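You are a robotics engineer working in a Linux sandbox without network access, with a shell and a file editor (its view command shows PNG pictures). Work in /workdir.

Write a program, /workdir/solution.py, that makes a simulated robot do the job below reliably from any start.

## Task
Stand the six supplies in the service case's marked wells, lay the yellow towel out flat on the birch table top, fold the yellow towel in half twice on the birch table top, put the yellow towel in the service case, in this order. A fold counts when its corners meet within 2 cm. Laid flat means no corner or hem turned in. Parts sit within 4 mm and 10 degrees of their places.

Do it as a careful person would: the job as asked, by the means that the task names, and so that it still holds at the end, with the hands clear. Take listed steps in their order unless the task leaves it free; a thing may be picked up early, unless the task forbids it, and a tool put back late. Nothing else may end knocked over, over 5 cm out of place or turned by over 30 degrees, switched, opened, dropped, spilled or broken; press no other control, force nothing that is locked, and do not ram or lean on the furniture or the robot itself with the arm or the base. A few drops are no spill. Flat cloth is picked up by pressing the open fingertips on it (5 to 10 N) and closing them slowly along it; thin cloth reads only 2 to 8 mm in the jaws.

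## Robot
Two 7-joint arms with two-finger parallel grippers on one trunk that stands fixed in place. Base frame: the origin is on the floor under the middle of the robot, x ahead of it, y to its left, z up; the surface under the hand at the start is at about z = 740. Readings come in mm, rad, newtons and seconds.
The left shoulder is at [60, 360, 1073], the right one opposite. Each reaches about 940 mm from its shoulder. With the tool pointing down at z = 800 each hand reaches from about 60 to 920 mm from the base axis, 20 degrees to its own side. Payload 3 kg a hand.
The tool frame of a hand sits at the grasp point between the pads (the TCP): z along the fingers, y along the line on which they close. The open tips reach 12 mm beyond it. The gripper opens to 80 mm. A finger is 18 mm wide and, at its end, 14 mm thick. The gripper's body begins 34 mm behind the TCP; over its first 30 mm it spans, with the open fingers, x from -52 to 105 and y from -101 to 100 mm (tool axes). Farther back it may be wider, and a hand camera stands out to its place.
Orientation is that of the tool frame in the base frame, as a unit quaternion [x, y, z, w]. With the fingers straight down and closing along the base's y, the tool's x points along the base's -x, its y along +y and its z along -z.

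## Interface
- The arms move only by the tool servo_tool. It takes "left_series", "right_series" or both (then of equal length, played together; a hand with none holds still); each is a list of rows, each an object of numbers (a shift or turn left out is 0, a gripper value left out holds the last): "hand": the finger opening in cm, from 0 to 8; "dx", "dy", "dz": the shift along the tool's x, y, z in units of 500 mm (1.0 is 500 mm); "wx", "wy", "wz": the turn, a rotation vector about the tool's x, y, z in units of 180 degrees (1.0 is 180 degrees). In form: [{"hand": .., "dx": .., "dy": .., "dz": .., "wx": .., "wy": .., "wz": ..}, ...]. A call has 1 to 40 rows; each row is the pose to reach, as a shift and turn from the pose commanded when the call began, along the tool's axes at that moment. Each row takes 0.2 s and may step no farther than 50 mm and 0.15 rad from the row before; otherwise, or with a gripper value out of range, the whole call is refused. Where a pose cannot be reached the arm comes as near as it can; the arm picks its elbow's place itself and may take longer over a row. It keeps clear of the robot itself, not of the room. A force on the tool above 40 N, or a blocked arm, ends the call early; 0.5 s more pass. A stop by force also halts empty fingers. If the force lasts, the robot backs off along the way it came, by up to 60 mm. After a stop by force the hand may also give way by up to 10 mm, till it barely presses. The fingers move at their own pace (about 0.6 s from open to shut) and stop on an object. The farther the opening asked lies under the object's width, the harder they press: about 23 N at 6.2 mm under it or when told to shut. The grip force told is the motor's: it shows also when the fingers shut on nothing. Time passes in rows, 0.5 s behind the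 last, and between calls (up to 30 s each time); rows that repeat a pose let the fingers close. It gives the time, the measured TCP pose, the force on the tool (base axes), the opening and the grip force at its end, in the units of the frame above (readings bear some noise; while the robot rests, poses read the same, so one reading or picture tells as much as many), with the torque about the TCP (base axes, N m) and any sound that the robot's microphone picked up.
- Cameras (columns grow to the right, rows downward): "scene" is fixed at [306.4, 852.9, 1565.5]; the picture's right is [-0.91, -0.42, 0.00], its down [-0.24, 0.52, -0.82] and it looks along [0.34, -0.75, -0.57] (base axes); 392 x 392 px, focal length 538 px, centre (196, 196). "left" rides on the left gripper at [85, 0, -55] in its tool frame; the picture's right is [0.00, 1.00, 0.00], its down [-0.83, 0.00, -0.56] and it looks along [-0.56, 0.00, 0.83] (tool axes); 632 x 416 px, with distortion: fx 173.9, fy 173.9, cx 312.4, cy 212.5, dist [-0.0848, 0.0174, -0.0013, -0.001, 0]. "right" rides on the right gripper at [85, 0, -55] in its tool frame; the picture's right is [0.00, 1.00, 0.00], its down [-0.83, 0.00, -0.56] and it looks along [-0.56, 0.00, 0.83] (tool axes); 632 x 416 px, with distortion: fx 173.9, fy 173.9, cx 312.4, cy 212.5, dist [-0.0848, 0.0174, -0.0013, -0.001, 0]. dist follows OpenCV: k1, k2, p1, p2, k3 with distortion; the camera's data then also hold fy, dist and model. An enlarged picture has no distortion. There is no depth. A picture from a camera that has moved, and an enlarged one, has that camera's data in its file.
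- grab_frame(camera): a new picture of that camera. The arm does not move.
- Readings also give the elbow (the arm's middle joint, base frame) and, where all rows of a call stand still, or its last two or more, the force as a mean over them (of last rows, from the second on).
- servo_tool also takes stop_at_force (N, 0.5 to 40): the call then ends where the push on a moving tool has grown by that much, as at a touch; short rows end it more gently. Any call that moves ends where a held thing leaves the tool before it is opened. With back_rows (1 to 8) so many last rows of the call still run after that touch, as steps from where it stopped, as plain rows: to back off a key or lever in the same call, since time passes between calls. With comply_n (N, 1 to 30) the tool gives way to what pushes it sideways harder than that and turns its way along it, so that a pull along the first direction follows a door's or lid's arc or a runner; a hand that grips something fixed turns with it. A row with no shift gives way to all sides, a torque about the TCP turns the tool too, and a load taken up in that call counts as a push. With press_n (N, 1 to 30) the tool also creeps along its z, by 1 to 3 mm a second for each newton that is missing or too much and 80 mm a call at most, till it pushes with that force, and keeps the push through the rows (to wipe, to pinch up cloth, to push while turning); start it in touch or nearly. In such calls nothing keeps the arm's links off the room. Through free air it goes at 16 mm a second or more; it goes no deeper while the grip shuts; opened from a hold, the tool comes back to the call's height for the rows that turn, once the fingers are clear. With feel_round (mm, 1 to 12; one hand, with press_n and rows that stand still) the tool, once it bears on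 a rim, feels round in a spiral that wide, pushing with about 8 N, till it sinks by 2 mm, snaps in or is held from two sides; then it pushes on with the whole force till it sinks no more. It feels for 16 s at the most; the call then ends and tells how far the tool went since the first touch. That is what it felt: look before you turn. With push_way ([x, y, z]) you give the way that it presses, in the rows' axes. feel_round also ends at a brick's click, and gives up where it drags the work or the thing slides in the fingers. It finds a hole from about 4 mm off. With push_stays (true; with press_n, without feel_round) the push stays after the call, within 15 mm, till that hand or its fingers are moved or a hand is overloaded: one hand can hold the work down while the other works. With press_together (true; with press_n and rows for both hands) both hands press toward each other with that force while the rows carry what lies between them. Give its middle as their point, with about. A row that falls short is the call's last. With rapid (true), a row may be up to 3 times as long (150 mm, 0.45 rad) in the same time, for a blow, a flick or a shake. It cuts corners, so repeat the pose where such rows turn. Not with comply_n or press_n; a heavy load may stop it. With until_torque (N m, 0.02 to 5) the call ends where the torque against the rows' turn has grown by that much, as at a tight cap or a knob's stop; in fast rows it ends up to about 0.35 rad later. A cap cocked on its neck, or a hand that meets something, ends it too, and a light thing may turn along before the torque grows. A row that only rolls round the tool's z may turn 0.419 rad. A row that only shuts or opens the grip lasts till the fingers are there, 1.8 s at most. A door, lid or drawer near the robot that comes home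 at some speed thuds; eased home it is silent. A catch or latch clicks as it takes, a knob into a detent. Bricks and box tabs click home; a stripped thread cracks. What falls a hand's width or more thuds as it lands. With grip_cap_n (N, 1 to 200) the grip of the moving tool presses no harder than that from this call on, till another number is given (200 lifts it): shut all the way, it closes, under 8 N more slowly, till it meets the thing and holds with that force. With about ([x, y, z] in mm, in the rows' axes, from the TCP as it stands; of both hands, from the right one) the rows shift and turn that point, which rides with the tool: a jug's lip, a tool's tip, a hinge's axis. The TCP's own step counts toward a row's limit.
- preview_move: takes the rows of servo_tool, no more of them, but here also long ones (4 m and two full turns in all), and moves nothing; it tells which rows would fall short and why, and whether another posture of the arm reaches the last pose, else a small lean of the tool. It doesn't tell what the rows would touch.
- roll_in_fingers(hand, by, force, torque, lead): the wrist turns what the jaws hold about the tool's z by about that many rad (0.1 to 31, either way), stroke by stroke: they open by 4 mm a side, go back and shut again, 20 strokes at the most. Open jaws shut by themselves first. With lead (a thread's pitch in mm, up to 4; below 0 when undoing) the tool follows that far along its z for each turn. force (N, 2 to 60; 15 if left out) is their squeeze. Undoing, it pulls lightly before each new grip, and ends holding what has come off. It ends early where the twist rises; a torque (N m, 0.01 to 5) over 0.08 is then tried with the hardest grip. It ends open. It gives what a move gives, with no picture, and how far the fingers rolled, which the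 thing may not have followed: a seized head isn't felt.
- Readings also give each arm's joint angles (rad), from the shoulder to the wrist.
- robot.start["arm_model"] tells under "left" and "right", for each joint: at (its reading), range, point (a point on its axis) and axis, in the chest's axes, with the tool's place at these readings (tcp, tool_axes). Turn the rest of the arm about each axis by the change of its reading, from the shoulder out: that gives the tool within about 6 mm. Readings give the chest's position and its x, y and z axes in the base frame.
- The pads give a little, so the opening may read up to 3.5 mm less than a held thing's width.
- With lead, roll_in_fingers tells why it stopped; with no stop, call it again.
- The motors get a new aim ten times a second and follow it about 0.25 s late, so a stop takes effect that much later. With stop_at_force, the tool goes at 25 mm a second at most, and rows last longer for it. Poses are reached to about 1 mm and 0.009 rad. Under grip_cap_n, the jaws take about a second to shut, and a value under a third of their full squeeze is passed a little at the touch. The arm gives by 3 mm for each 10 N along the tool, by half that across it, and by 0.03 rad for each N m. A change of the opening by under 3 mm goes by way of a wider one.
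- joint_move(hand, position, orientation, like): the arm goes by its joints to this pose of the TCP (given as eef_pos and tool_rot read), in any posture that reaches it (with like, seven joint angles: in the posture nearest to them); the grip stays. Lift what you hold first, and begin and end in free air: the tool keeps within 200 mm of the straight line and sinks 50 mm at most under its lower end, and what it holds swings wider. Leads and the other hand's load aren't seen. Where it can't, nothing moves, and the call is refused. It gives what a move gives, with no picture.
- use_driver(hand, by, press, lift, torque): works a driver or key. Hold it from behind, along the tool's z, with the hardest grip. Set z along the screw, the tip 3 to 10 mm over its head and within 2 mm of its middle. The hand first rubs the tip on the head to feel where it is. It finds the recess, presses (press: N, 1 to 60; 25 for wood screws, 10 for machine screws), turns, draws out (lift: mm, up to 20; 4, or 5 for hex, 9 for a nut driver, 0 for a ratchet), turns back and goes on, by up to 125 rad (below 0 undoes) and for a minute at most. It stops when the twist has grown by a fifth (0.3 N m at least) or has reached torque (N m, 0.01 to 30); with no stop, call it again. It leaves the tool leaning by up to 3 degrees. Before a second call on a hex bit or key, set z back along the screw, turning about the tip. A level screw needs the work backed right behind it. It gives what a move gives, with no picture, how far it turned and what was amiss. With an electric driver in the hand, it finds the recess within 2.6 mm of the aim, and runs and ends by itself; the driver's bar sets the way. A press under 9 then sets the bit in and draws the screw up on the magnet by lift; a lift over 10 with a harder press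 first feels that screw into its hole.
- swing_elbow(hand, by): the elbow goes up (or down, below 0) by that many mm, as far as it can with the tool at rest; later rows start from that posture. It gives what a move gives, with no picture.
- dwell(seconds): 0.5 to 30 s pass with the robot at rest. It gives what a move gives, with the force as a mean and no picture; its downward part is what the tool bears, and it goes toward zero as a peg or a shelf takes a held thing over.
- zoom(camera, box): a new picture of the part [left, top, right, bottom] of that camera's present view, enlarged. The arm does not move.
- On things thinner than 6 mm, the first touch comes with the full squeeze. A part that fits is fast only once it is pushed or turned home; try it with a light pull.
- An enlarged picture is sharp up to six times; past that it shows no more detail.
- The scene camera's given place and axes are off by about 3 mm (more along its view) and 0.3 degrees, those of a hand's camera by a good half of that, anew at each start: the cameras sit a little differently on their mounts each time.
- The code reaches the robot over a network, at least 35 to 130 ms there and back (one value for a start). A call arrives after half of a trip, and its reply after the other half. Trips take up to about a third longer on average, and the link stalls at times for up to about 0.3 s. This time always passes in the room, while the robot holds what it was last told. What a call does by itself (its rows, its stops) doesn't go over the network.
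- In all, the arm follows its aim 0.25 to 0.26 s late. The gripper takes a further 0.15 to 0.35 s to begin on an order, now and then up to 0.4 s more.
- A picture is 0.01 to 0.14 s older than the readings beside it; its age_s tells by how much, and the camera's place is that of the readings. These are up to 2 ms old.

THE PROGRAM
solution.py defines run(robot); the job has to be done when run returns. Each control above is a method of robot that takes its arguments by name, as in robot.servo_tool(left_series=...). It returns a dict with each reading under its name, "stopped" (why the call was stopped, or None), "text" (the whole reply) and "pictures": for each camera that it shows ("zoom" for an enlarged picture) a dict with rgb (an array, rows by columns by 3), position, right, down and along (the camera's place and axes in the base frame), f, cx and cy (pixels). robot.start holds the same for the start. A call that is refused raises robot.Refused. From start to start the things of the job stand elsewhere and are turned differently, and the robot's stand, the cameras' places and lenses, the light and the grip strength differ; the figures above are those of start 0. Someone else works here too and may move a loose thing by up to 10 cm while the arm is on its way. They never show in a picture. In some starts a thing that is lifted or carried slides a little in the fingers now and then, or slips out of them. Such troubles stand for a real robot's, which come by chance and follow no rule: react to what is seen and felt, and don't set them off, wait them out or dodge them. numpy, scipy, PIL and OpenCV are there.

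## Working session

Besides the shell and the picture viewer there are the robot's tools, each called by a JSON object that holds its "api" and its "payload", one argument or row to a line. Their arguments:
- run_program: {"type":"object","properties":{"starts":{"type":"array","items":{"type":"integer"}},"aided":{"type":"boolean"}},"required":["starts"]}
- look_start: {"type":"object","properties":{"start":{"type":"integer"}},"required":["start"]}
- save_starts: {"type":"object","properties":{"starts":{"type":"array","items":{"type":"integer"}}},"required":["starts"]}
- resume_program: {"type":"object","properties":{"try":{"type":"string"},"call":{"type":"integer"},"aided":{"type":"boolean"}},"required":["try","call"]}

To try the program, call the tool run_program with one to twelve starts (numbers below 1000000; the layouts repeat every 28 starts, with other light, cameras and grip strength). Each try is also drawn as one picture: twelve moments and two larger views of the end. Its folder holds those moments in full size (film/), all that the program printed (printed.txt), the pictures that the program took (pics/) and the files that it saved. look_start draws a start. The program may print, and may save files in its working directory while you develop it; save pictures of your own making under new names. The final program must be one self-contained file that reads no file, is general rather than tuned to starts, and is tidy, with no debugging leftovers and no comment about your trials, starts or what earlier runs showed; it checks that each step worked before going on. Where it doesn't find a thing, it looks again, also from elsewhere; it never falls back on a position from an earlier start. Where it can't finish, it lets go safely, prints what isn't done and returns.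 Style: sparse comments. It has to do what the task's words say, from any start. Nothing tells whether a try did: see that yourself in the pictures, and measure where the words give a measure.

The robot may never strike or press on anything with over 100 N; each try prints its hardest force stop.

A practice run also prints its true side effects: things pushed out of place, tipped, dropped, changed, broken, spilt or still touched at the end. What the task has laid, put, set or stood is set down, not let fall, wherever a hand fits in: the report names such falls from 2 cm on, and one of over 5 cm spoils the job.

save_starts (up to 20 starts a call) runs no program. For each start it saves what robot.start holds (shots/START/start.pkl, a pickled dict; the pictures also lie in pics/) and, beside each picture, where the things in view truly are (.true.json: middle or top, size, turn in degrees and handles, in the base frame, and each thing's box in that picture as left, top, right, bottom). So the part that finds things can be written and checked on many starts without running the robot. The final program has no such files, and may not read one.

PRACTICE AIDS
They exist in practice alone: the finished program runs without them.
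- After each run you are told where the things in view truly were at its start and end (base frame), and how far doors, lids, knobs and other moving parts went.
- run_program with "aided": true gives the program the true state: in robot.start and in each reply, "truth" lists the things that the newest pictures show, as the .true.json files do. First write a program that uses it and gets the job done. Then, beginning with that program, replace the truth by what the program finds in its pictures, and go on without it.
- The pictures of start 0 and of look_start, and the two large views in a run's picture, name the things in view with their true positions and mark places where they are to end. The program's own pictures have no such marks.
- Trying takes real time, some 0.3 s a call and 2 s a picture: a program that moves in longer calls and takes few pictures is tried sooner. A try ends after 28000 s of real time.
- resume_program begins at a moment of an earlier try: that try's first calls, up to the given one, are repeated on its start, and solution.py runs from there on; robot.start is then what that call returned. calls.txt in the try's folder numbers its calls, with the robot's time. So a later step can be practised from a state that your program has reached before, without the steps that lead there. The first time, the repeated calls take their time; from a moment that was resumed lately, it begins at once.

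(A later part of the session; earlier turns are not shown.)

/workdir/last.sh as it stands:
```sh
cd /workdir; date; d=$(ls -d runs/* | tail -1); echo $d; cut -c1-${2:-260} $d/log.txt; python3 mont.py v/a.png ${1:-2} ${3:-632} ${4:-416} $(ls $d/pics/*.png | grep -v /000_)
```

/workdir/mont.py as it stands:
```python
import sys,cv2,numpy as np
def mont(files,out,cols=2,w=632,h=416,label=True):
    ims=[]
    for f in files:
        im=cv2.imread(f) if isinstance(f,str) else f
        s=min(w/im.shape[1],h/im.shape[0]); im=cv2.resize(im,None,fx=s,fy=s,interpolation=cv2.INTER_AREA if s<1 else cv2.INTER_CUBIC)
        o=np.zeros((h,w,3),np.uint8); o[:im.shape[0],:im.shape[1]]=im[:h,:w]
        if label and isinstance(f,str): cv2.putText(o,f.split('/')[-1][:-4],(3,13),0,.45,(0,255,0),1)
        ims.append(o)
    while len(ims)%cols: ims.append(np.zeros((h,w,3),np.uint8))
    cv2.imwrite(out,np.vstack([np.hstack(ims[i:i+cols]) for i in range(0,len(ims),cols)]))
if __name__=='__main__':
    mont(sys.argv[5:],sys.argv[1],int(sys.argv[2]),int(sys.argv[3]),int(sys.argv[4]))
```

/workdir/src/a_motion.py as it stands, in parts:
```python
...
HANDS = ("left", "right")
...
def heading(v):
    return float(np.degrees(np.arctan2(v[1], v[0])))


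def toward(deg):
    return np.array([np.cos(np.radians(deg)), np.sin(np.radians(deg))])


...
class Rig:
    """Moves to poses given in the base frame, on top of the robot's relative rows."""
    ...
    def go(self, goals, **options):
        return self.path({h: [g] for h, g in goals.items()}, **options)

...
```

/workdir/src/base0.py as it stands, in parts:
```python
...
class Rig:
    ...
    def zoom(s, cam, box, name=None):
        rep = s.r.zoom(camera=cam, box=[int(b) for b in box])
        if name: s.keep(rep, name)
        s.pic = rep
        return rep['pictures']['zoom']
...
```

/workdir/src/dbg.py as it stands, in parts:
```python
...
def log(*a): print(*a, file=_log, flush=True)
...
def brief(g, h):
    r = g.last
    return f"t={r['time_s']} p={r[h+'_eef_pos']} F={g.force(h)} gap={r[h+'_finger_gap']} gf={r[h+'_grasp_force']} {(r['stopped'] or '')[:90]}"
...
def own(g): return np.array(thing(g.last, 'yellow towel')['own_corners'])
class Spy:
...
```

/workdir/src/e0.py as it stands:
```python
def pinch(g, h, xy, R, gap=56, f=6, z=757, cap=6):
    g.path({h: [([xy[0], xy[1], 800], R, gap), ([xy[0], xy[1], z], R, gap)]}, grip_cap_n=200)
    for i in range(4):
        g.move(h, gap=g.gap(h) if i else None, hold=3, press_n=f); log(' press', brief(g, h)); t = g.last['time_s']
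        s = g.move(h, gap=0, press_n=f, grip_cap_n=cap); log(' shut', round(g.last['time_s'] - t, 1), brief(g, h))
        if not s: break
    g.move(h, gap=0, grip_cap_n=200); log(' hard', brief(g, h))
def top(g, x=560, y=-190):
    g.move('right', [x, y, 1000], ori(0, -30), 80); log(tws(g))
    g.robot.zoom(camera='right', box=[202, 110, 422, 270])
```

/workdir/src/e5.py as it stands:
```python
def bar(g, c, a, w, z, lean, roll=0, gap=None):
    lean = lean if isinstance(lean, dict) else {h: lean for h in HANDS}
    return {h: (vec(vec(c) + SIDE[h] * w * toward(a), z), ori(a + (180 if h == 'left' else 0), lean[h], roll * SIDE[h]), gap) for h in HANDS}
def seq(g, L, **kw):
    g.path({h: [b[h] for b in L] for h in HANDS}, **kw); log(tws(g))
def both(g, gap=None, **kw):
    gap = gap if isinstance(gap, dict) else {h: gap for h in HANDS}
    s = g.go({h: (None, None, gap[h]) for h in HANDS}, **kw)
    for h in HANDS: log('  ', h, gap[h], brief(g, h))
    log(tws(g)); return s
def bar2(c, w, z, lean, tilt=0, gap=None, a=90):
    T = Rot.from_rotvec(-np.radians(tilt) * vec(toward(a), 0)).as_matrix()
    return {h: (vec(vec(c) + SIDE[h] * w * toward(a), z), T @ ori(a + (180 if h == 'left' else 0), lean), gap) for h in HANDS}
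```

{"api": "resume_program", "payload": {
  "try": "019_start2",
  "call": 114,
  "aided": true
}}

```text
start 2: the program ran to its end; ended at 270 s after 18 calls; force stops 0; side effects: call towel is still touched; picture: runs/031_start2/film.png
truly, at the start (base frame, mm): air duster can middle [805.0, 205.0, 789.0], turned -64.0 degrees; screen cleaner bottle middle [754.0, 69.0, 781.0], turned 169.0 degrees; foam swab tube middle [799.0, 270.0, 782.0], turned -26.0 degrees; thermal paste jar middle [711.0, -44.0, 763.0], turned -108.0 degrees; fan oil bottle middle [814.0, 135.0, 773.0], turned -86.0 degrees; solder coil tube middle [792.0, 16.0, 776.0], turned -65.0 degrees; yellow towel middle [572.0, -133.0, 759.0], its own corners [[688.0, -130.0, 744.0], [641.0, -169.0, 741.0], [538.0, -218.0, 741.0], [514.0, -4.0, 741.0]], 29% lying open; birch table top top [661.0, 65.0, 740.0], turned 90.0 degrees; service case top [621.0, 97.0, 747.0], turned 90.0 degrees; tube shield middle [739.0, 355.0, 771.0], turned -90.0 degrees; service case middle [621.0, 140.0, 756.0], turned -90.0 degrees; fuse cap middle [683.0, 355.0, 753.0], turned -90.0 degrees; amplifier knob middle [627.0, 355.0, 749.0], turned -110.0 degrees; amplifier knob middle [571.0, 355.0, 749.0], turned -65.0 degrees; tube shield middle [795.0, 355.0, 771.0], turned -90.0 degrees; amplifier knob middle [627.0, 415.0, 749.0], turned -30.0 degrees
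truly, at the end (base frame, mm): air duster can middle [805.0, 205.0, 789.0], turned -64.0 degrees; screen cleaner bottle middle [754.0, 69.0, 781.0], turned 169.0 degrees; foam swab tube middle [799.0, 270.0, 782.0], turned -26.0 degrees; thermal paste jar middle [711.0, -44.0, 763.0], turned -108.0 degrees; fan oil bottle middle [814.0, 135.0, 773.0], turned -86.0 degrees; solder coil tube middle [792.0, 16.0, 776.0], turned -65.0 degrees; yellow towel middle [391.0, -1.0, 856.0], its own corners [[467.0, 17.0, 785.0], [457.0, -19.0, 791.0], [451.0, 2.0, 768.0], [461.0, 15.0, 786.0]], 7% lying open; birch table top top [661.0, 65.0, 740.0], turned 90.0 degrees; service case top [621.0, 97.0, 747.0], turned 90.0 degrees; service case middle [621.0, 140.0, 756.0], turned -90.0 degrees; amplifier knob middle [571.0, 355.0, 749.0], turned -65.0 degrees; amplifier knob middle [627.0, 355.0, 749.0], turned -110.0 degrees
```

```bash
cd /workdir && bash last.sh 4 260 470 310
```

```text
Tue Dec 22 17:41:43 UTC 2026
runs/031_start2
own=[[466, 164, 742], [461, -148, 758], [464, -156, 741], [462, 158, 741]] open=0.51 top=758.0 
   left None t=253.4 p=[449.7, 3.8, 754.8] F=[-0.35  1.41  6.69] gap=80.0 gf=0.2 
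   right None t=253.4 p=[318.1, 4.4, 755.3] F=[-0.35 -1.48  7.  ] gap=79.9 gf=0.1 
own=[[466, 164, 742], [461, -148, 758], [464, -156, 741], [462, 158, 741]] open=0.51 top=758.0 
   left 62 t=255.5 p=[449.5, 3.0, 754.8] F=[-0.3 -0.1  7.2] gap=60.6 gf=0.9 
   right 62 t=255.5 p=[318.2, 4.5, 755.2] F=[ 0.  -0.7  6.7] gap=60.8 gf=1.1 
own=[[469, 153, 742], [462, -139, 758], [465, -148, 741], [465, 148, 741]] open=0.48 top=763.0 
   left None t=257.8 p=[449.4, 2.7, 754.8] F=[ 0.2 -0.9  9.1] gap=64.6 gf=0.1 
   right 40 t=257.8 p=[318.5, 4.8, 755.2] F=[1.3 2.  6.1] gap=42.6 gf=0.1 
own=[[462, 154, 742], [455, -140, 758], [458, -148, 741], [460, 149, 741]] open=0.47 top=762.0 
   left 44 t=259.9 p=[449.2, 2.5, 754.8] F=[-0.5  0.3  8.3] gap=44.1 gf=0.0 
   right 20 t=259.9 p=[318.8, 4.3, 755.1] F=[-0.9 -0.4  9.3] gap=17.8 gf=0.8 
own=[[461, 144, 742], [454, -130, 757], [458, -139, 741], [459, 139, 741]] open=0.44 top=769.0 
   left 0 t=264.9 p=[449.0, 3.2, 754.9] F=[-1.   1.   8.7] gap=4.0 gf=39.9 
   right 0 t=264.9 p=[318.7, 4.7, 755.2] F=[1.4 1.4 2.7] gap=3.2 gf=40.1 
own=[[470, 125, 742], [458, -115, 757], [459, -129, 741], [465, 125, 741]] open=0.4 top=772.0 
own=[[468, 109, 742], [466, -102, 756], [467, -118, 741], [463, 108, 741]] open=0.36 top=816.0 
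own=[[467, 16, 785], [457, -20, 792], [451, 1, 768], [460, 14, 786]] open=0.07 top=939.0 
t=270.1 p=[450.8, 4.0, 922.6] F=[-4.24 -0.09 -0.09] gap=4.0 gf=39.7 
t=270.1 p=[315.8, 3.3, 923.6] F=[ 4.3  -0.23  0.46] gap=3.2 gf=39.9 
```

View /workdir/v/a.png

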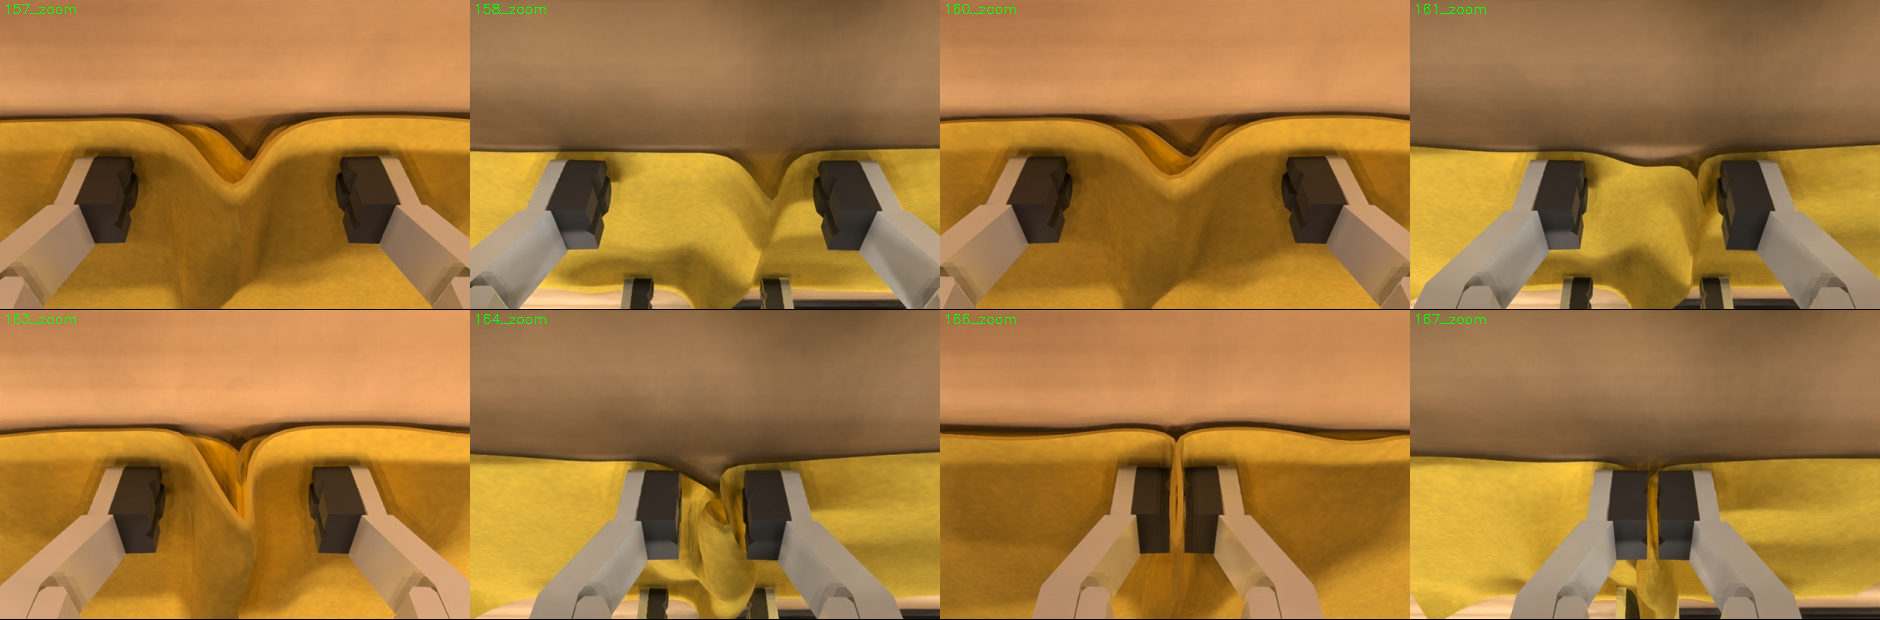

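```bash
cd /workdir
cat > src/e7.py <<'EOF'
def run(robot):
    robot = Spy(robot)
    g = Rig(robot)
    K = own(g)[:, :2]
    A, B = (K[0] + K[3]) / 2, (K[1] + K[2]) / 2; a = heading(A - B) - 90; m = (A + B) / 2 - [0, 3]
    c = m - CC * toward(a); w = WW
    b = bar(g, c, a, w, 830, L, 0, 80)
    g.go({'right': b['right']}); g.go({'left': b['left']})
    seq(g, [bar(g, c, a, w, 759, L, 0, 80)])
    both(g, hold=5, press_n=F)
    for G in STAGES:
        both(g, G, press_n=F)
    for h in HANDS: robot.zoom(camera=h, box=[202, 180, 422, 325])
    seq(g, [bar(g, c, a, w - 1, 800, 7)], step=15, hold=3)
    seq(g, [bar(g, c, a, w - 1, 915, 7)], step=15, hold=3)
    for h in HANDS: log(brief(g, h))
EOF
(cat src/a_motion.py src/dbg.py src/e0.py src/e5.py; echo "F=15; STAGES=(0,); CC=80; WW=68; L={'left':0,'right':12}"; cat src/e7.py) > solution.py
```

```text
(no output)
```

{"api": "resume_program", "payload": {
  "try": "019_start2",
  "call": 114,
  "aided": true
}}

```text
start 2: the program ran to its end; ended at 262 s after 9 calls; force stops 1, the hardest at 40 N; side effects: call towel is still touched; picture: runs/032_start2/film.png
truly, at the start (base frame, mm): air duster can middle [805.0, 205.0, 789.0], turned -64.0 degrees; screen cleaner bottle middle [754.0, 69.0, 781.0], turned 169.0 degrees; foam swab tube middle [799.0, 270.0, 782.0], turned -26.0 degrees; thermal paste jar middle [711.0, -44.0, 763.0], turned -108.0 degrees; fan oil bottle middle [814.0, 135.0, 773.0], turned -86.0 degrees; solder coil tube middle [792.0, 16.0, 776.0], turned -65.0 degrees; yellow towel middle [572.0, -133.0, 759.0], its own corners [[688.0, -130.0, 744.0], [641.0, -169.0, 741.0], [538.0, -218.0, 741.0], [514.0, -4.0, 741.0]], 29% lying open; birch table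 top top [661.0, 65.0, 740.0], turned 90.0 degrees; service case top [621.0, 97.0, 747.0], turned 90.0 degrees; tube shield middle [739.0, 355.0, 771.0], turned -90.0 degrees; service case middle [621.0, 140.0, 756.0], turned -90.0 degrees; fuse cap middle [683.0, 355.0, 753.0], turned -90.0 degrees; amplifier knob middle [627.0, 355.0, 749.0], turned -110.0 degrees; amplifier knob middle [571.0, 355.0, 749.0], turned -65.0 degrees; tube shield middle [795.0, 355.0, 771.0], turned -90.0 degrees; amplifier knob middle [627.0, 415.0, 749.0], turned -30.0 degrees
truly, at the end (base frame, mm): air duster can middle [805.0, 205.0, 789.0], turned -64.0 degrees; screen cleaner bottle middle [754.0, 69.0, 781.0], turned 169.0 degrees; foam swab tube middle [799.0, 270.0, 782.0], turned -26.0 degrees; thermal paste jar middle [711.0, -44.0, 763.0], turned -108.0 degrees; fan oil bottle middle [814.0, 135.0, 773.0], turned -86.0 degrees; solder coil tube middle [792.0, 16.0, 776.0], turned -65.0 degrees; yellow towel middle [391.0, -1.0, 844.0], its own corners [[466.0, 12.0, 774.0], [460.0, -28.0, 783.0], [442.0, 2.0, 744.0], [462.0, 9.0, 777.0]], 8% lying open; birch table top top [661.0, 65.0, 740.0], turned 90.0 degrees; service case top [621.0, 97.0, 747.0], turned 90.0 degrees; service case middle [621.0, 140.0, 756.0], turned -90.0 degrees; amplifier knob middle [571.0, 355.0, 749.0], turned -65.0 degrees; amplifier knob middle [627.0, 355.0, 749.0], turned -110.0 degrees
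```

```bash
cd /workdir && bash last.sh 4 160 470 310 | tail -9; (cat src/a_motion.py src/dbg.py src/e0.py src/e5.py; echo "F=6; STAGES=(0,); CC=77; WW=70; L={'left':3,'right':8}"; cat src/e7.py) > solution.py
```

```text
   right None t=251.7 p=[318.0, 2.2, 755.5] F=[-1.2  -1.21  6.31] gap=79.9 gf=0.1 stopped in row 3 (right hand): the force on the tool passed its limit at 40 N 
own=[[466, 164, 742], [461, -148, 758], [464, -156, 741], [462, 158, 741]] open=0.51 top=758.0 
   left 0 t=257.3 p=[450.8, 0.9, 754.8] F=[-1.8  3.6 15.6] gap=4.7 gf=9.6 
   right 0 t=257.3 p=[319.6, 2.9, 755.2] F=[2.3 0.7 5.5] gap=3.1 gf=40.3 
own=[[470, 125, 742], [459, -114, 757], [462, -128, 741], [467, 121, 741]] open=0.4 top=773.0 
own=[[468, 109, 742], [463, -106, 756], [463, -127, 741], [465, 106, 741]] open=0.38 top=815.0 
own=[[466, 13, 774], [460, -27, 783], [442, 3, 744], [462, 10, 777]] open=0.08 top=929.0 
t=262.3 p=[450.3, 2.3, 912.7] F=[-0.92  0.    0.2 ] gap=4.5 gf=7.4 
t=262.3 p=[316.9, 3.1, 914.5] F=[ 1.15 -0.17 -0.13] gap=3.1 gf=40.0 
```

{"api": "resume_program", "payload": {
  "try": "019_start2",
  "call": 114,
  "aided": true
}}

```text
start 2: the program ran to its end; ended at 264 s after 9 calls; force stops 0; side effects: call towel is still touched; picture: runs/033_start2/film.png
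truly, at the start (base frame, mm): air duster can middle [805.0, 205.0, 789.0], turned -64.0 degrees; screen cleaner bottle middle [754.0, 69.0, 781.0], turned 169.0 degrees; foam swab tube middle [799.0, 270.0, 782.0], turned -26.0 degrees; thermal paste jar middle [711.0, -44.0, 763.0], turned -108.0 degrees; fan oil bottle middle [814.0, 135.0, 773.0], turned -86.0 degrees; solder coil tube middle [792.0, 16.0, 776.0], turned -65.0 degrees; yellow towel middle [572.0, -133.0, 759.0], its own corners [[688.0, -130.0, 744.0], [641.0, -169.0, 741.0], [538.0, -218.0, 741.0], [514.0, -4.0, 741.0]], 29% lying open; birch table top top [661.0, 65.0, 740.0], turned 90.0 degrees; service case top [621.0, 97.0, 747.0], turned 90.0 degrees; tube shield middle [739.0, 355.0, 771.0], turned -90.0 degrees; service case middle [621.0, 140.0, 756.0], turned -90.0 degrees; fuse cap middle [683.0, 355.0, 753.0], turned -90.0 degrees; amplifier knob middle [627.0, 355.0, 749.0], turned -110.0 degrees; amplifier knob middle [571.0, 355.0, 749.0], turned -65.0 degrees; tube shield middle [795.0, 355.0, 771.0], turned -90.0 degrees; amplifier knob middle [627.0, 415.0, 749.0], turned -30.0 degrees
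truly, at the end (base frame, mm): air duster can middle [805.0, 205.0, 789.0], turned -64.0 degrees; screen cleaner bottle middle [754.0, 69.0, 781.0], turned 169.0 degrees; foam swab tube middle [799.0, 270.0, 782.0], turned -26.0 degrees; thermal paste jar middle [711.0, -44.0, 763.0], turned -108.0 degrees; fan oil bottle middle [814.0, 135.0, 773.0], turned -86.0 degrees; solder coil tube middle [792.0, 16.0, 776.0], turned -65.0 degrees; yellow towel middle [396.0, 3.0, 839.0], its own corners [[463.0, 20.0, 774.0], [478.0, -28.0, 789.0], [468.0, 3.0, 743.0], [461.0, 14.0, 776.0]], 7% lying open; birch table top top [661.0, 65.0, 740.0], turned 90.0 degrees; service case top [621.0, 97.0, 747.0], turned 90.0 degrees; service case middle [621.0, 140.0, 756.0], turned -90.0 degrees; amplifier knob middle [571.0, 355.0, 749.0], turned -65.0 degrees; amplifier knob middle [627.0, 355.0, 749.0], turned -110.0 degrees; fuse cap middle [683.0, 355.0, 753.0], turned -90.0 degrees
```

```bash
cd /workdir && bash last.sh 4 160 470 310 | tail -9; (cat src/a_motion.py src/dbg.py src/e0.py src/e5.py; echo "F=10; STAGES=(0,); CC=85; WW=60; L={'left':4,'right':15}"; cat src/e7.py) > solution.py
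```

```text
   right None t=253.5 p=[318.3, 2.5, 754.8] F=[-0.08 -0.86  4.69] gap=79.9 gf=0.1 
own=[[466, 164, 742], [461, -148, 758], [464, -156, 741], [462, 158, 741]] open=0.51 top=758.0 
   left 0 t=259.1 p=[454.8, 0.0, 755.5] F=[-0.8  2.   6. ] gap=4.3 gf=8.7 
   right 0 t=259.1 p=[319.2, 2.4, 754.8] F=[ 0.  -0.2  5.8] gap=3.2 gf=40.1 
own=[[470, 125, 742], [474, -114, 757], [477, -130, 741], [467, 121, 741]] open=0.42 top=771.0 
own=[[468, 110, 742], [478, -98, 757], [476, -130, 741], [464, 106, 741]] open=0.4 top=815.0 
own=[[463, 19, 774], [478, -26, 789], [468, 7, 743], [461, 13, 776]] open=0.07 top=928.0 
t=264.2 p=[455.6, 3.4, 913.2] F=[-0.98  0.11 -0.07] gap=4.3 gf=8.2 
t=264.2 p=[318.0, 2.0, 914.5] F=[ 0.78  0.11 -0.05] gap=3.2 gf=40.0 
```

{"api": "resume_program", "payload": {
  "try": "019_start2",
  "call": 114,
  "aided": true
}}

```text
start 2: the program ran to its end; ended at 264 s after 9 calls; force stops 0; side effects: call towel is still touched; picture: runs/034_start2/film.png
truly, at the start (base frame, mm): air duster can middle [805.0, 205.0, 789.0], turned -64.0 degrees; screen cleaner bottle middle [754.0, 69.0, 781.0], turned 169.0 degrees; foam swab tube middle [799.0, 270.0, 782.0], turned -26.0 degrees; thermal paste jar middle [711.0, -44.0, 763.0], turned -108.0 degrees; fan oil bottle middle [814.0, 135.0, 773.0], turned -86.0 degrees; solder coil tube middle [792.0, 16.0, 776.0], turned -65.0 degrees; yellow towel middle [572.0, -133.0, 759.0], its own corners [[688.0, -130.0, 744.0], [641.0, -169.0, 741.0], [538.0, -218.0, 741.0], [514.0, -4.0, 741.0]], 29% lying open; birch table top top [661.0, 65.0, 740.0], turned 90.0 degrees; service case top [621.0, 97.0, 747.0], turned 90.0 degrees; tube shield middle [739.0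, 355.0, 771.0], turned -90.0 degrees; service case middle [621.0, 140.0, 756.0], turned -90.0 degrees; fuse cap middle [683.0, 355.0, 753.0], turned -90.0 degrees; amplifier knob middle [627.0, 355.0, 749.0], turned -110.0 degrees; amplifier knob middle [571.0, 355.0, 749.0], turned -65.0 degrees; tube shield middle [795.0, 355.0, 771.0], turned -90.0 degrees; amplifier knob middle [627.0, 415.0, 749.0], turned -30.0 degrees
truly, at the end (base frame, mm): air duster can middle [805.0, 205.0, 789.0], turned -64.0 degrees; screen cleaner bottle middle [754.0, 69.0, 781.0], turned 169.0 degrees; foam swab tube middle [799.0, 270.0, 782.0], turned -26.0 degrees; thermal paste jar middle [711.0, -44.0, 763.0], turned -108.0 degrees; fan oil bottle middle [814.0, 135.0, 773.0], turned -86.0 degrees; solder coil tube middle [792.0, 16.0, 776.0], turned -65.0 degrees; yellow towel middle [392.0, 3.0, 841.0], its own corners [[464.0, 13.0, 772.0], [458.0, -24.0, 779.0], [471.0, 5.0, 762.0], [442.0, 14.0, 759.0]], 6% lying open; birch table top top [661.0, 65.0, 740.0], turned 90.0 degrees; service case top [621.0, 97.0, 747.0], turned 90.0 degrees; service case middle [621.0, 140.0, 756.0], turned -90.0 degrees; amplifier knob middle [571.0, 355.0, 749.0], turned -65.0 degrees; amplifier knob middle [627.0, 355.0, 749.0], turned -110.0 degrees
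```

```bash
cd /workdir && bash last.sh 4 160 470 310 | tail -9
```

```text
   right None t=252.2 p=[321.0, 2.9, 755.8] F=[-1.45 -1.37  8.8 ] gap=79.9 gf=0.1 
own=[[466, 164, 742], [461, -148, 758], [464, -156, 741], [462, 158, 741]] open=0.51 top=758.0 
   left 0 t=257.8 p=[436.3, 1.1, 755.3] F=[-1.8  0.8 10.2] gap=4.1 gf=10.9 
   right 0 t=257.8 p=[321.5, 3.0, 755.6] F=[-0.7 -2.1 15.9] gap=3.6 gf=40.7 
own=[[471, 124, 742], [459, -117, 758], [460, -133, 741], [464, 127, 741]] open=0.4 top=774.0 
own=[[465, 112, 742], [468, -102, 757], [471, -118, 741], [458, 116, 741]] open=0.39 top=816.0 
own=[[464, 15, 772], [457, -23, 779], [471, 7, 762], [442, 16, 759]] open=0.06 top=929.0 
t=264.0 p=[437.8, 3.9, 911.9] F=[-1.56  0.13 -0.09] gap=4.0 gf=9.8 
t=264.0 p=[320.3, 2.0, 915.2] F=[1.28 0.13 0.05] gap=3.6 gf=39.6 
```

```bash
cd /workdir && ls && ls src && cat src/a_motion.py && cat src/dbg.py && cat src/e0.py src/e5.py src/e6.py src/e7.py
```

```text
last.sh
mont.py
pics
runs
shots
solution.py
src
start0
summ.py
v
a_motion.py
base0.py
dbg.py
e0.py
e1.py
e2.py
e3.py
e4.py
e5.py
e6.py
e7.py
e8.py
e9.py
"""Packs the service case: six supplies into their wells, then the towel, spread out and folded twice."""
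import itertools

import cv2
import numpy as np
from scipy import ndimage, optimize
from scipy.spatial.transform import Rotation as Rot

HANDS = ("left", "right")
OTHER = {"left": "right", "right": "left"}
SIDE = {"left": 1.0, "right": -1.0}
UP = np.array([0.0, 0.0, 1.0])
TIP = 12.3


class Failed(Exception):
    pass


def vec(*parts):
    return np.hstack(parts).astype(float)


def norm(v):
    return np.linalg.norm(v, axis=-1)


def unit(v):
    v = np.asarray(v, float)
    return v / np.maximum(norm(v), 1e-9)[..., None]


def heading(v):
    return float(np.degrees(np.arctan2(v[1], v[0])))


def toward(deg):
    return np.array([np.cos(np.radians(deg)), np.sin(np.radians(deg))])


def wrap(deg, period=360.0):
    return (deg + period / 2) % period - period / 2


def ori(yaw=0.0, pitch=0.0, roll=0.0):
    """Tool axes: fingers down, leaning by pitch toward the heading yaw; the camera is behind them."""
    return Rot.from_euler("ZYX", [yaw, -pitch, roll], degrees=True).as_matrix() @ np.diag([-1.0, 1.0, -1.0])


def turn_between(a, b):
    return Rot.from_matrix(a.T @ b).as_rotvec()


def blend(a, b, t):
    return a[0] + t * (b[0] - a[0]), a[1] @ Rot.from_rotvec(t * turn_between(a[1], b[1])).as_matrix()


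class Rig:
    """Moves to poses given in the base frame, on top of the robot's relative rows."""

    def __init__(self, robot):
        self.robot = robot
        self.last = robot.start
        self.aim = {h: self.pose(h) for h in HANDS}

    def pose(self, hand):
        return vec(self.last[hand + "_eef_pos"]), Rot.from_quat(self.last[hand + "_tool_rot"]).as_matrix()

    def at(self, hand):
        return self.pose(hand)[0]

    def gap(self, hand):
        return self.last[hand + "_finger_gap"]

    def joints(self, hand):
        return vec(self.last[hand + "_joint angles"])

    def force(self, hand):
        return vec(self.last.get(hand + "_mean force") or self.last[hand + "_wrist_force"])

    def rows(self, hand, track):
        p0, r0 = self.aim[hand]
        rows = []
        for p, r, gap in track:
            step = vec(r0.T @ (p - p0) / 500, turn_between(r0, r) / np.pi)
            rows.append(dict(zip(("dx", "dy", "dz", "wx", "wy", "wz"), map(float, step))))
            if gap is not None:
                rows[-1]["hand"] = float(np.clip(gap / 10, 0, 8))
        return rows

    def play(self, tracks, **options):
        """Runs lists of (position, axes, opening); returns why they stopped early, or None."""
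        count = max(len(t) for t in tracks.values())
        for first in range(0, count, 40):
            part = {h: t[first:first + 40] for h, t in tracks.items()}
            self.last = self.robot.servo_tool(**{h + "_series": self.rows(h, t) for h, t in part.items()}, **options)
            stopped = self.last["stopped"]
            for hand, track in part.items():
                self.follow(hand, track[-1][:2], bool(stopped) or "press_n" in options or "comply_n" in options)
            if stopped:
                return stopped
        return None

    def follow(self, hand, aim, lost):
        p, r = self.pose(hand)
        p = p - 0.25 * UP * self.force(hand)[2] * (abs(self.force(hand)[2]) > 2.5)
        off, twist = norm(p - aim[0]), norm(turn_between(aim[1], r))
        shift = 1.0 if lost or off > 3 else 0.25
        self.aim[hand] = (aim[0] + shift * (p - aim[0]), blend(aim, (p, r), 1.0 if twist > 0.02 else 0.2)[1])

    def path(self, ways, step=40.0, turn=0.13, hold=0, **options):
        """Moves the hands together through their waypoints (position, axes, opening); None keeps a value."""
        now = {h: self.aim[h] for h in ways}
        tracks = {h: [] for h in ways}
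        for k in range(max(len(w) for w in ways.values())):
            goals = {}
            for hand, way in ways.items():
                p, r, gap = way[min(k, len(way) - 1)]
                goals[hand] = (now[hand][0] if p is None else vec(p), now[hand][1] if r is None else r, gap)
            count = int(np.ceil(max(max(norm(g[0] - now[h][0]) / step, norm(turn_between(now[h][1], g[1])) / turn, 1)
                                    for h, g in goals.items())))
            for hand, goal in goals.items():
                tracks[hand] += [(*blend(now[hand], goal, (i + 1) / count), goal[2]) for i in range(count)]
                now[hand] = goal[:2]
        return self.play({h: t + t[-1:] * hold for h, t in tracks.items()}, **options)

    def go(self, goals, **options):
        return self.path({h: [g] for h, g in goals.items()}, **options)

    def move(self, hand, p=None, r=None, gap=None, **options):
        return self.go({hand: (p, r, gap)}, **options)

    def shift(self, hand, by, **options):
        return self.move(hand, self.aim[hand][0] + by, **options)

    def wait(self, seconds):
        self.last = self.robot.dwell(seconds=seconds)


import time, pickle
_log = open('log.txt', 'w')
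def log(*a): print(*a, file=_log, flush=True)
def thing(rep, name):
    for t in rep.get('truth', []):
        if t['name'] == name: return t
def brief(g, h):
    r = g.last
    return f"t={r['time_s']} p={r[h+'_eef_pos']} F={g.force(h)} gap={r[h+'_finger_gap']} gf={r[h+'_grasp_force']} {(r['stopped'] or '')[:90]}"
def tws(g):
    t = thing(g.last, 'yellow towel')
    return t and f"own={[[int(a) for a in k] for k in t['own_corners']]} open={t['lies_open']} top={t['top_z']} " + str({k: v for k, v in t.items() if k not in ('name', 'centre', 'corners', 'own_corners', 'lies_open', 'top_z')} or '')
def own(g): return np.array(thing(g.last, 'yellow towel')['own_corners'])
class Spy:
    def __init__(s, robot):
        s._r = robot; s.start = robot.start; s.Refused = robot.Refused; s.n = 0; s.truth = robot.start.get('truth')
    def __getattr__(s, name):
        f = getattr(s._r, name)
        def call(**kw):
            try: rep = f(**kw)
            except s._r.Refused as e:
                log('   REFUSED', name, e); raise
            s.n += 1
            s.truth = rep.get('truth') or s.truth
            if name not in ('zoom', 'grab_frame', 'preview_move'):
                extra = [l for l in rep['text'].split('\n') if l and not l.startswith(('left_', 'right_', 'chest', 'time_s', 'left joints', 'right joints', 'stops so far'))]
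                if extra: log(f'   [{s.n}]', ' | '.join(extra)[:330])
            return rep
        return call
def proj(c, P):
    Q = (np.atleast_2d(P) - c['position']) @ np.array([c['right'], c['down'], c['along']]).T
    x, y = Q[:, 0] / Q[:, 2], Q[:, 1] / Q[:, 2]
    return np.c_[x * c['f'] + c['cx'], y * c['f'] + c['cy']]
def peek(g, h, P, yaw=0, pitch=0, dist=170, half=45):
    R = ori(yaw, pitch)
    p = vec(P) - dist * R @ [-0.563, 0, 0.826] - R @ [85, 0, -55]
    g.move(h, p, R, 80)
    g.robot.zoom(camera=h, box=[int(312 - 1.5 * half), 212 - half, int(312 + 1.5 * half), 212 + half])
def pinch(g, h, xy, R, gap=56, f=6, z=757, cap=6):
    g.path({h: [([xy[0], xy[1], 800], R, gap), ([xy[0], xy[1], z], R, gap)]}, grip_cap_n=200)
    for i in range(4):
        g.move(h, gap=g.gap(h) if i else None, hold=3, press_n=f); log(' press', brief(g, h)); t = g.last['time_s']
        s = g.move(h, gap=0, press_n=f, grip_cap_n=cap); log(' shut', round(g.last['time_s'] - t, 1), brief(g, h))
        if not s: break
    g.move(h, gap=0, grip_cap_n=200); log(' hard', brief(g, h))
def top(g, x=560, y=-190):
    g.move('right', [x, y, 1000], ori(0, -30), 80); log(tws(g))
    g.robot.zoom(camera='right', box=[202, 110, 422, 270])
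def bar(g, c, a, w, z, lean, roll=0, gap=None):
    lean = lean if isinstance(lean, dict) else {h: lean for h in HANDS}
    return {h: (vec(vec(c) + SIDE[h] * w * toward(a), z), ori(a + (180 if h == 'left' else 0), lean[h], roll * SIDE[h]), gap) for h in HANDS}
def seq(g, L, **kw):
    g.path({h: [b[h] for b in L] for h in HANDS}, **kw); log(tws(g))
def both(g, gap=None, **kw):
    gap = gap if isinstance(gap, dict) else {h: gap for h in HANDS}
    s = g.go({h: (None, None, gap[h]) for h in HANDS}, **kw)
    for h in HANDS: log('  ', h, gap[h], brief(g, h))
    log(tws(g)); return s
def bar2(c, w, z, lean, tilt=0, gap=None, a=90):
    T = Rot.from_rotvec(-np.radians(tilt) * vec(toward(a), 0)).as_matrix()
    return {h: (vec(vec(c) + SIDE[h] * w * toward(a), z), T @ ori(a + (180 if h == 'left' else 0), lean), gap) for h in HANDS}
def run(robot):
    robot = Spy(robot)
    g = Rig(robot)
    K = own(g)[:, :2]
    u = unit(K[0] - K[3] + K[1] - K[2]); v = np.array([-u[1], u[0]])
    S = {'left': (K[3] + K[0]) / 2 - 16 * v, 'right': (K[2] + K[1] + 4 * u) / 2 + 16 * v}
    a = heading(S['left'] - S['right']); w = norm(S['left'] - S['right']) / 2; c = (S['left'] + S['right']) / 2
    seq(g, [bar(g, c, a, w, 900, 0, 0, 48)])
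    for h in HANDS: pinch(g, h, S[h], g.aim[h][1], 48); log(tws(g))
    seq(g, [bar(g, c, a, w, 950, 0), bar(g, [495, -100], 90, w, 950, 0), bar(g, [495, 0], 90, w, 930, 0)], step=15, hold=4)
    seq(g, [bar(g, [495, 0], 90, w, 900, 0), bar(g, [405, 0], 90, w, 865, 0)], step=10)
    seq(g, [bar(g, [320, 0], 90, w, 760, 0, 18)], step=10)
    seq(g, [bar(g, [320, 0], 90, w, 760, 0, 18, 30)], hold=1)
    seq(g, [bar(g, [315, 0], 90, w, 810, 0, 0, 30), bar(g, [400, 0], 90, w, 900, 0, 0, 30)], step=15)
    g.move('left', [450, 300, 950], ori(-150))
    top(g, 450, 0)
    K = own(g)[:, :2]
    A, B = (K[0] + K[3]) / 2, (K[1] + K[2]) / 2; a = heading(A - B) - 90; m = (A + B) / 2
    c = m - 77 * toward(a); w = 63
    L = {'left': 0, 'right': 18}
    b = bar(g, c, a, w, 830, L, 0, 54)
    g.go({'right': b['right']}); g.go({'left': b['left']})
    for h in HANDS: pinch(g, h, b[h][0], b[h][1], 54, 10, 759, 200); log(tws(g))
    for h in HANDS: robot.zoom(camera=h, box=[162, 140, 462, 340])
    seq(g, [bar(g, c, a, w, 925, 9)], step=15, hold=3)
    for h in HANDS: log(brief(g, h))
    robot.zoom(camera='scene', box=[0, 0, 392, 392])
    seq(g, [bar(g, [400, 110], 0, w, 920, 9)], step=15, turn=0.08, hold=4)
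    seq(g, [bar(g, [400, 110], 0, w, 900, 9), bar(g, [400, 20], 0, w, 865, 9)], step=10)
    seq(g, [bar(g, [400, -70], 0, w, 763, 9, 18)], step=10)
    seq(g, [bar(g, [400, -70], 0, w, 763, 9, 18, 30)], hold=1)
    seq(g, [bar(g, [400, -75], 0, w, 810, 9, 0, 30), bar(g, [400, -75], 0, w, 900, 9, 0, 30)], step=15)
    g.move('left', [520, 250, 950], ori(-150))
    top(g, 450, 0)
def run(robot):
    robot = Spy(robot)
    g = Rig(robot)
    K = own(g)[:, :2]
    A, B = (K[0] + K[3]) / 2, (K[1] + K[2]) / 2; a = heading(A - B) - 90; m = (A + B) / 2 - [0, 3]
    c = m - CC * toward(a); w = WW
    b = bar(g, c, a, w, 830, L, 0, 80)
    g.go({'right': b['right']}); g.go({'left': b['left']})
    seq(g, [bar(g, c, a, w, 759, L, 0, 80)])
    both(g, hold=5, press_n=F)
    for G in STAGES:
        both(g, G, press_n=F)
    for h in HANDS: robot.zoom(camera=h, box=[202, 180, 422, 325])
    seq(g, [bar(g, c, a, w - 1, 800, 7)], step=15, hold=3)
    seq(g, [bar(g, c, a, w - 1, 915, 7)], step=15, hold=3)
    for h in HANDS: log(brief(g, h))
```

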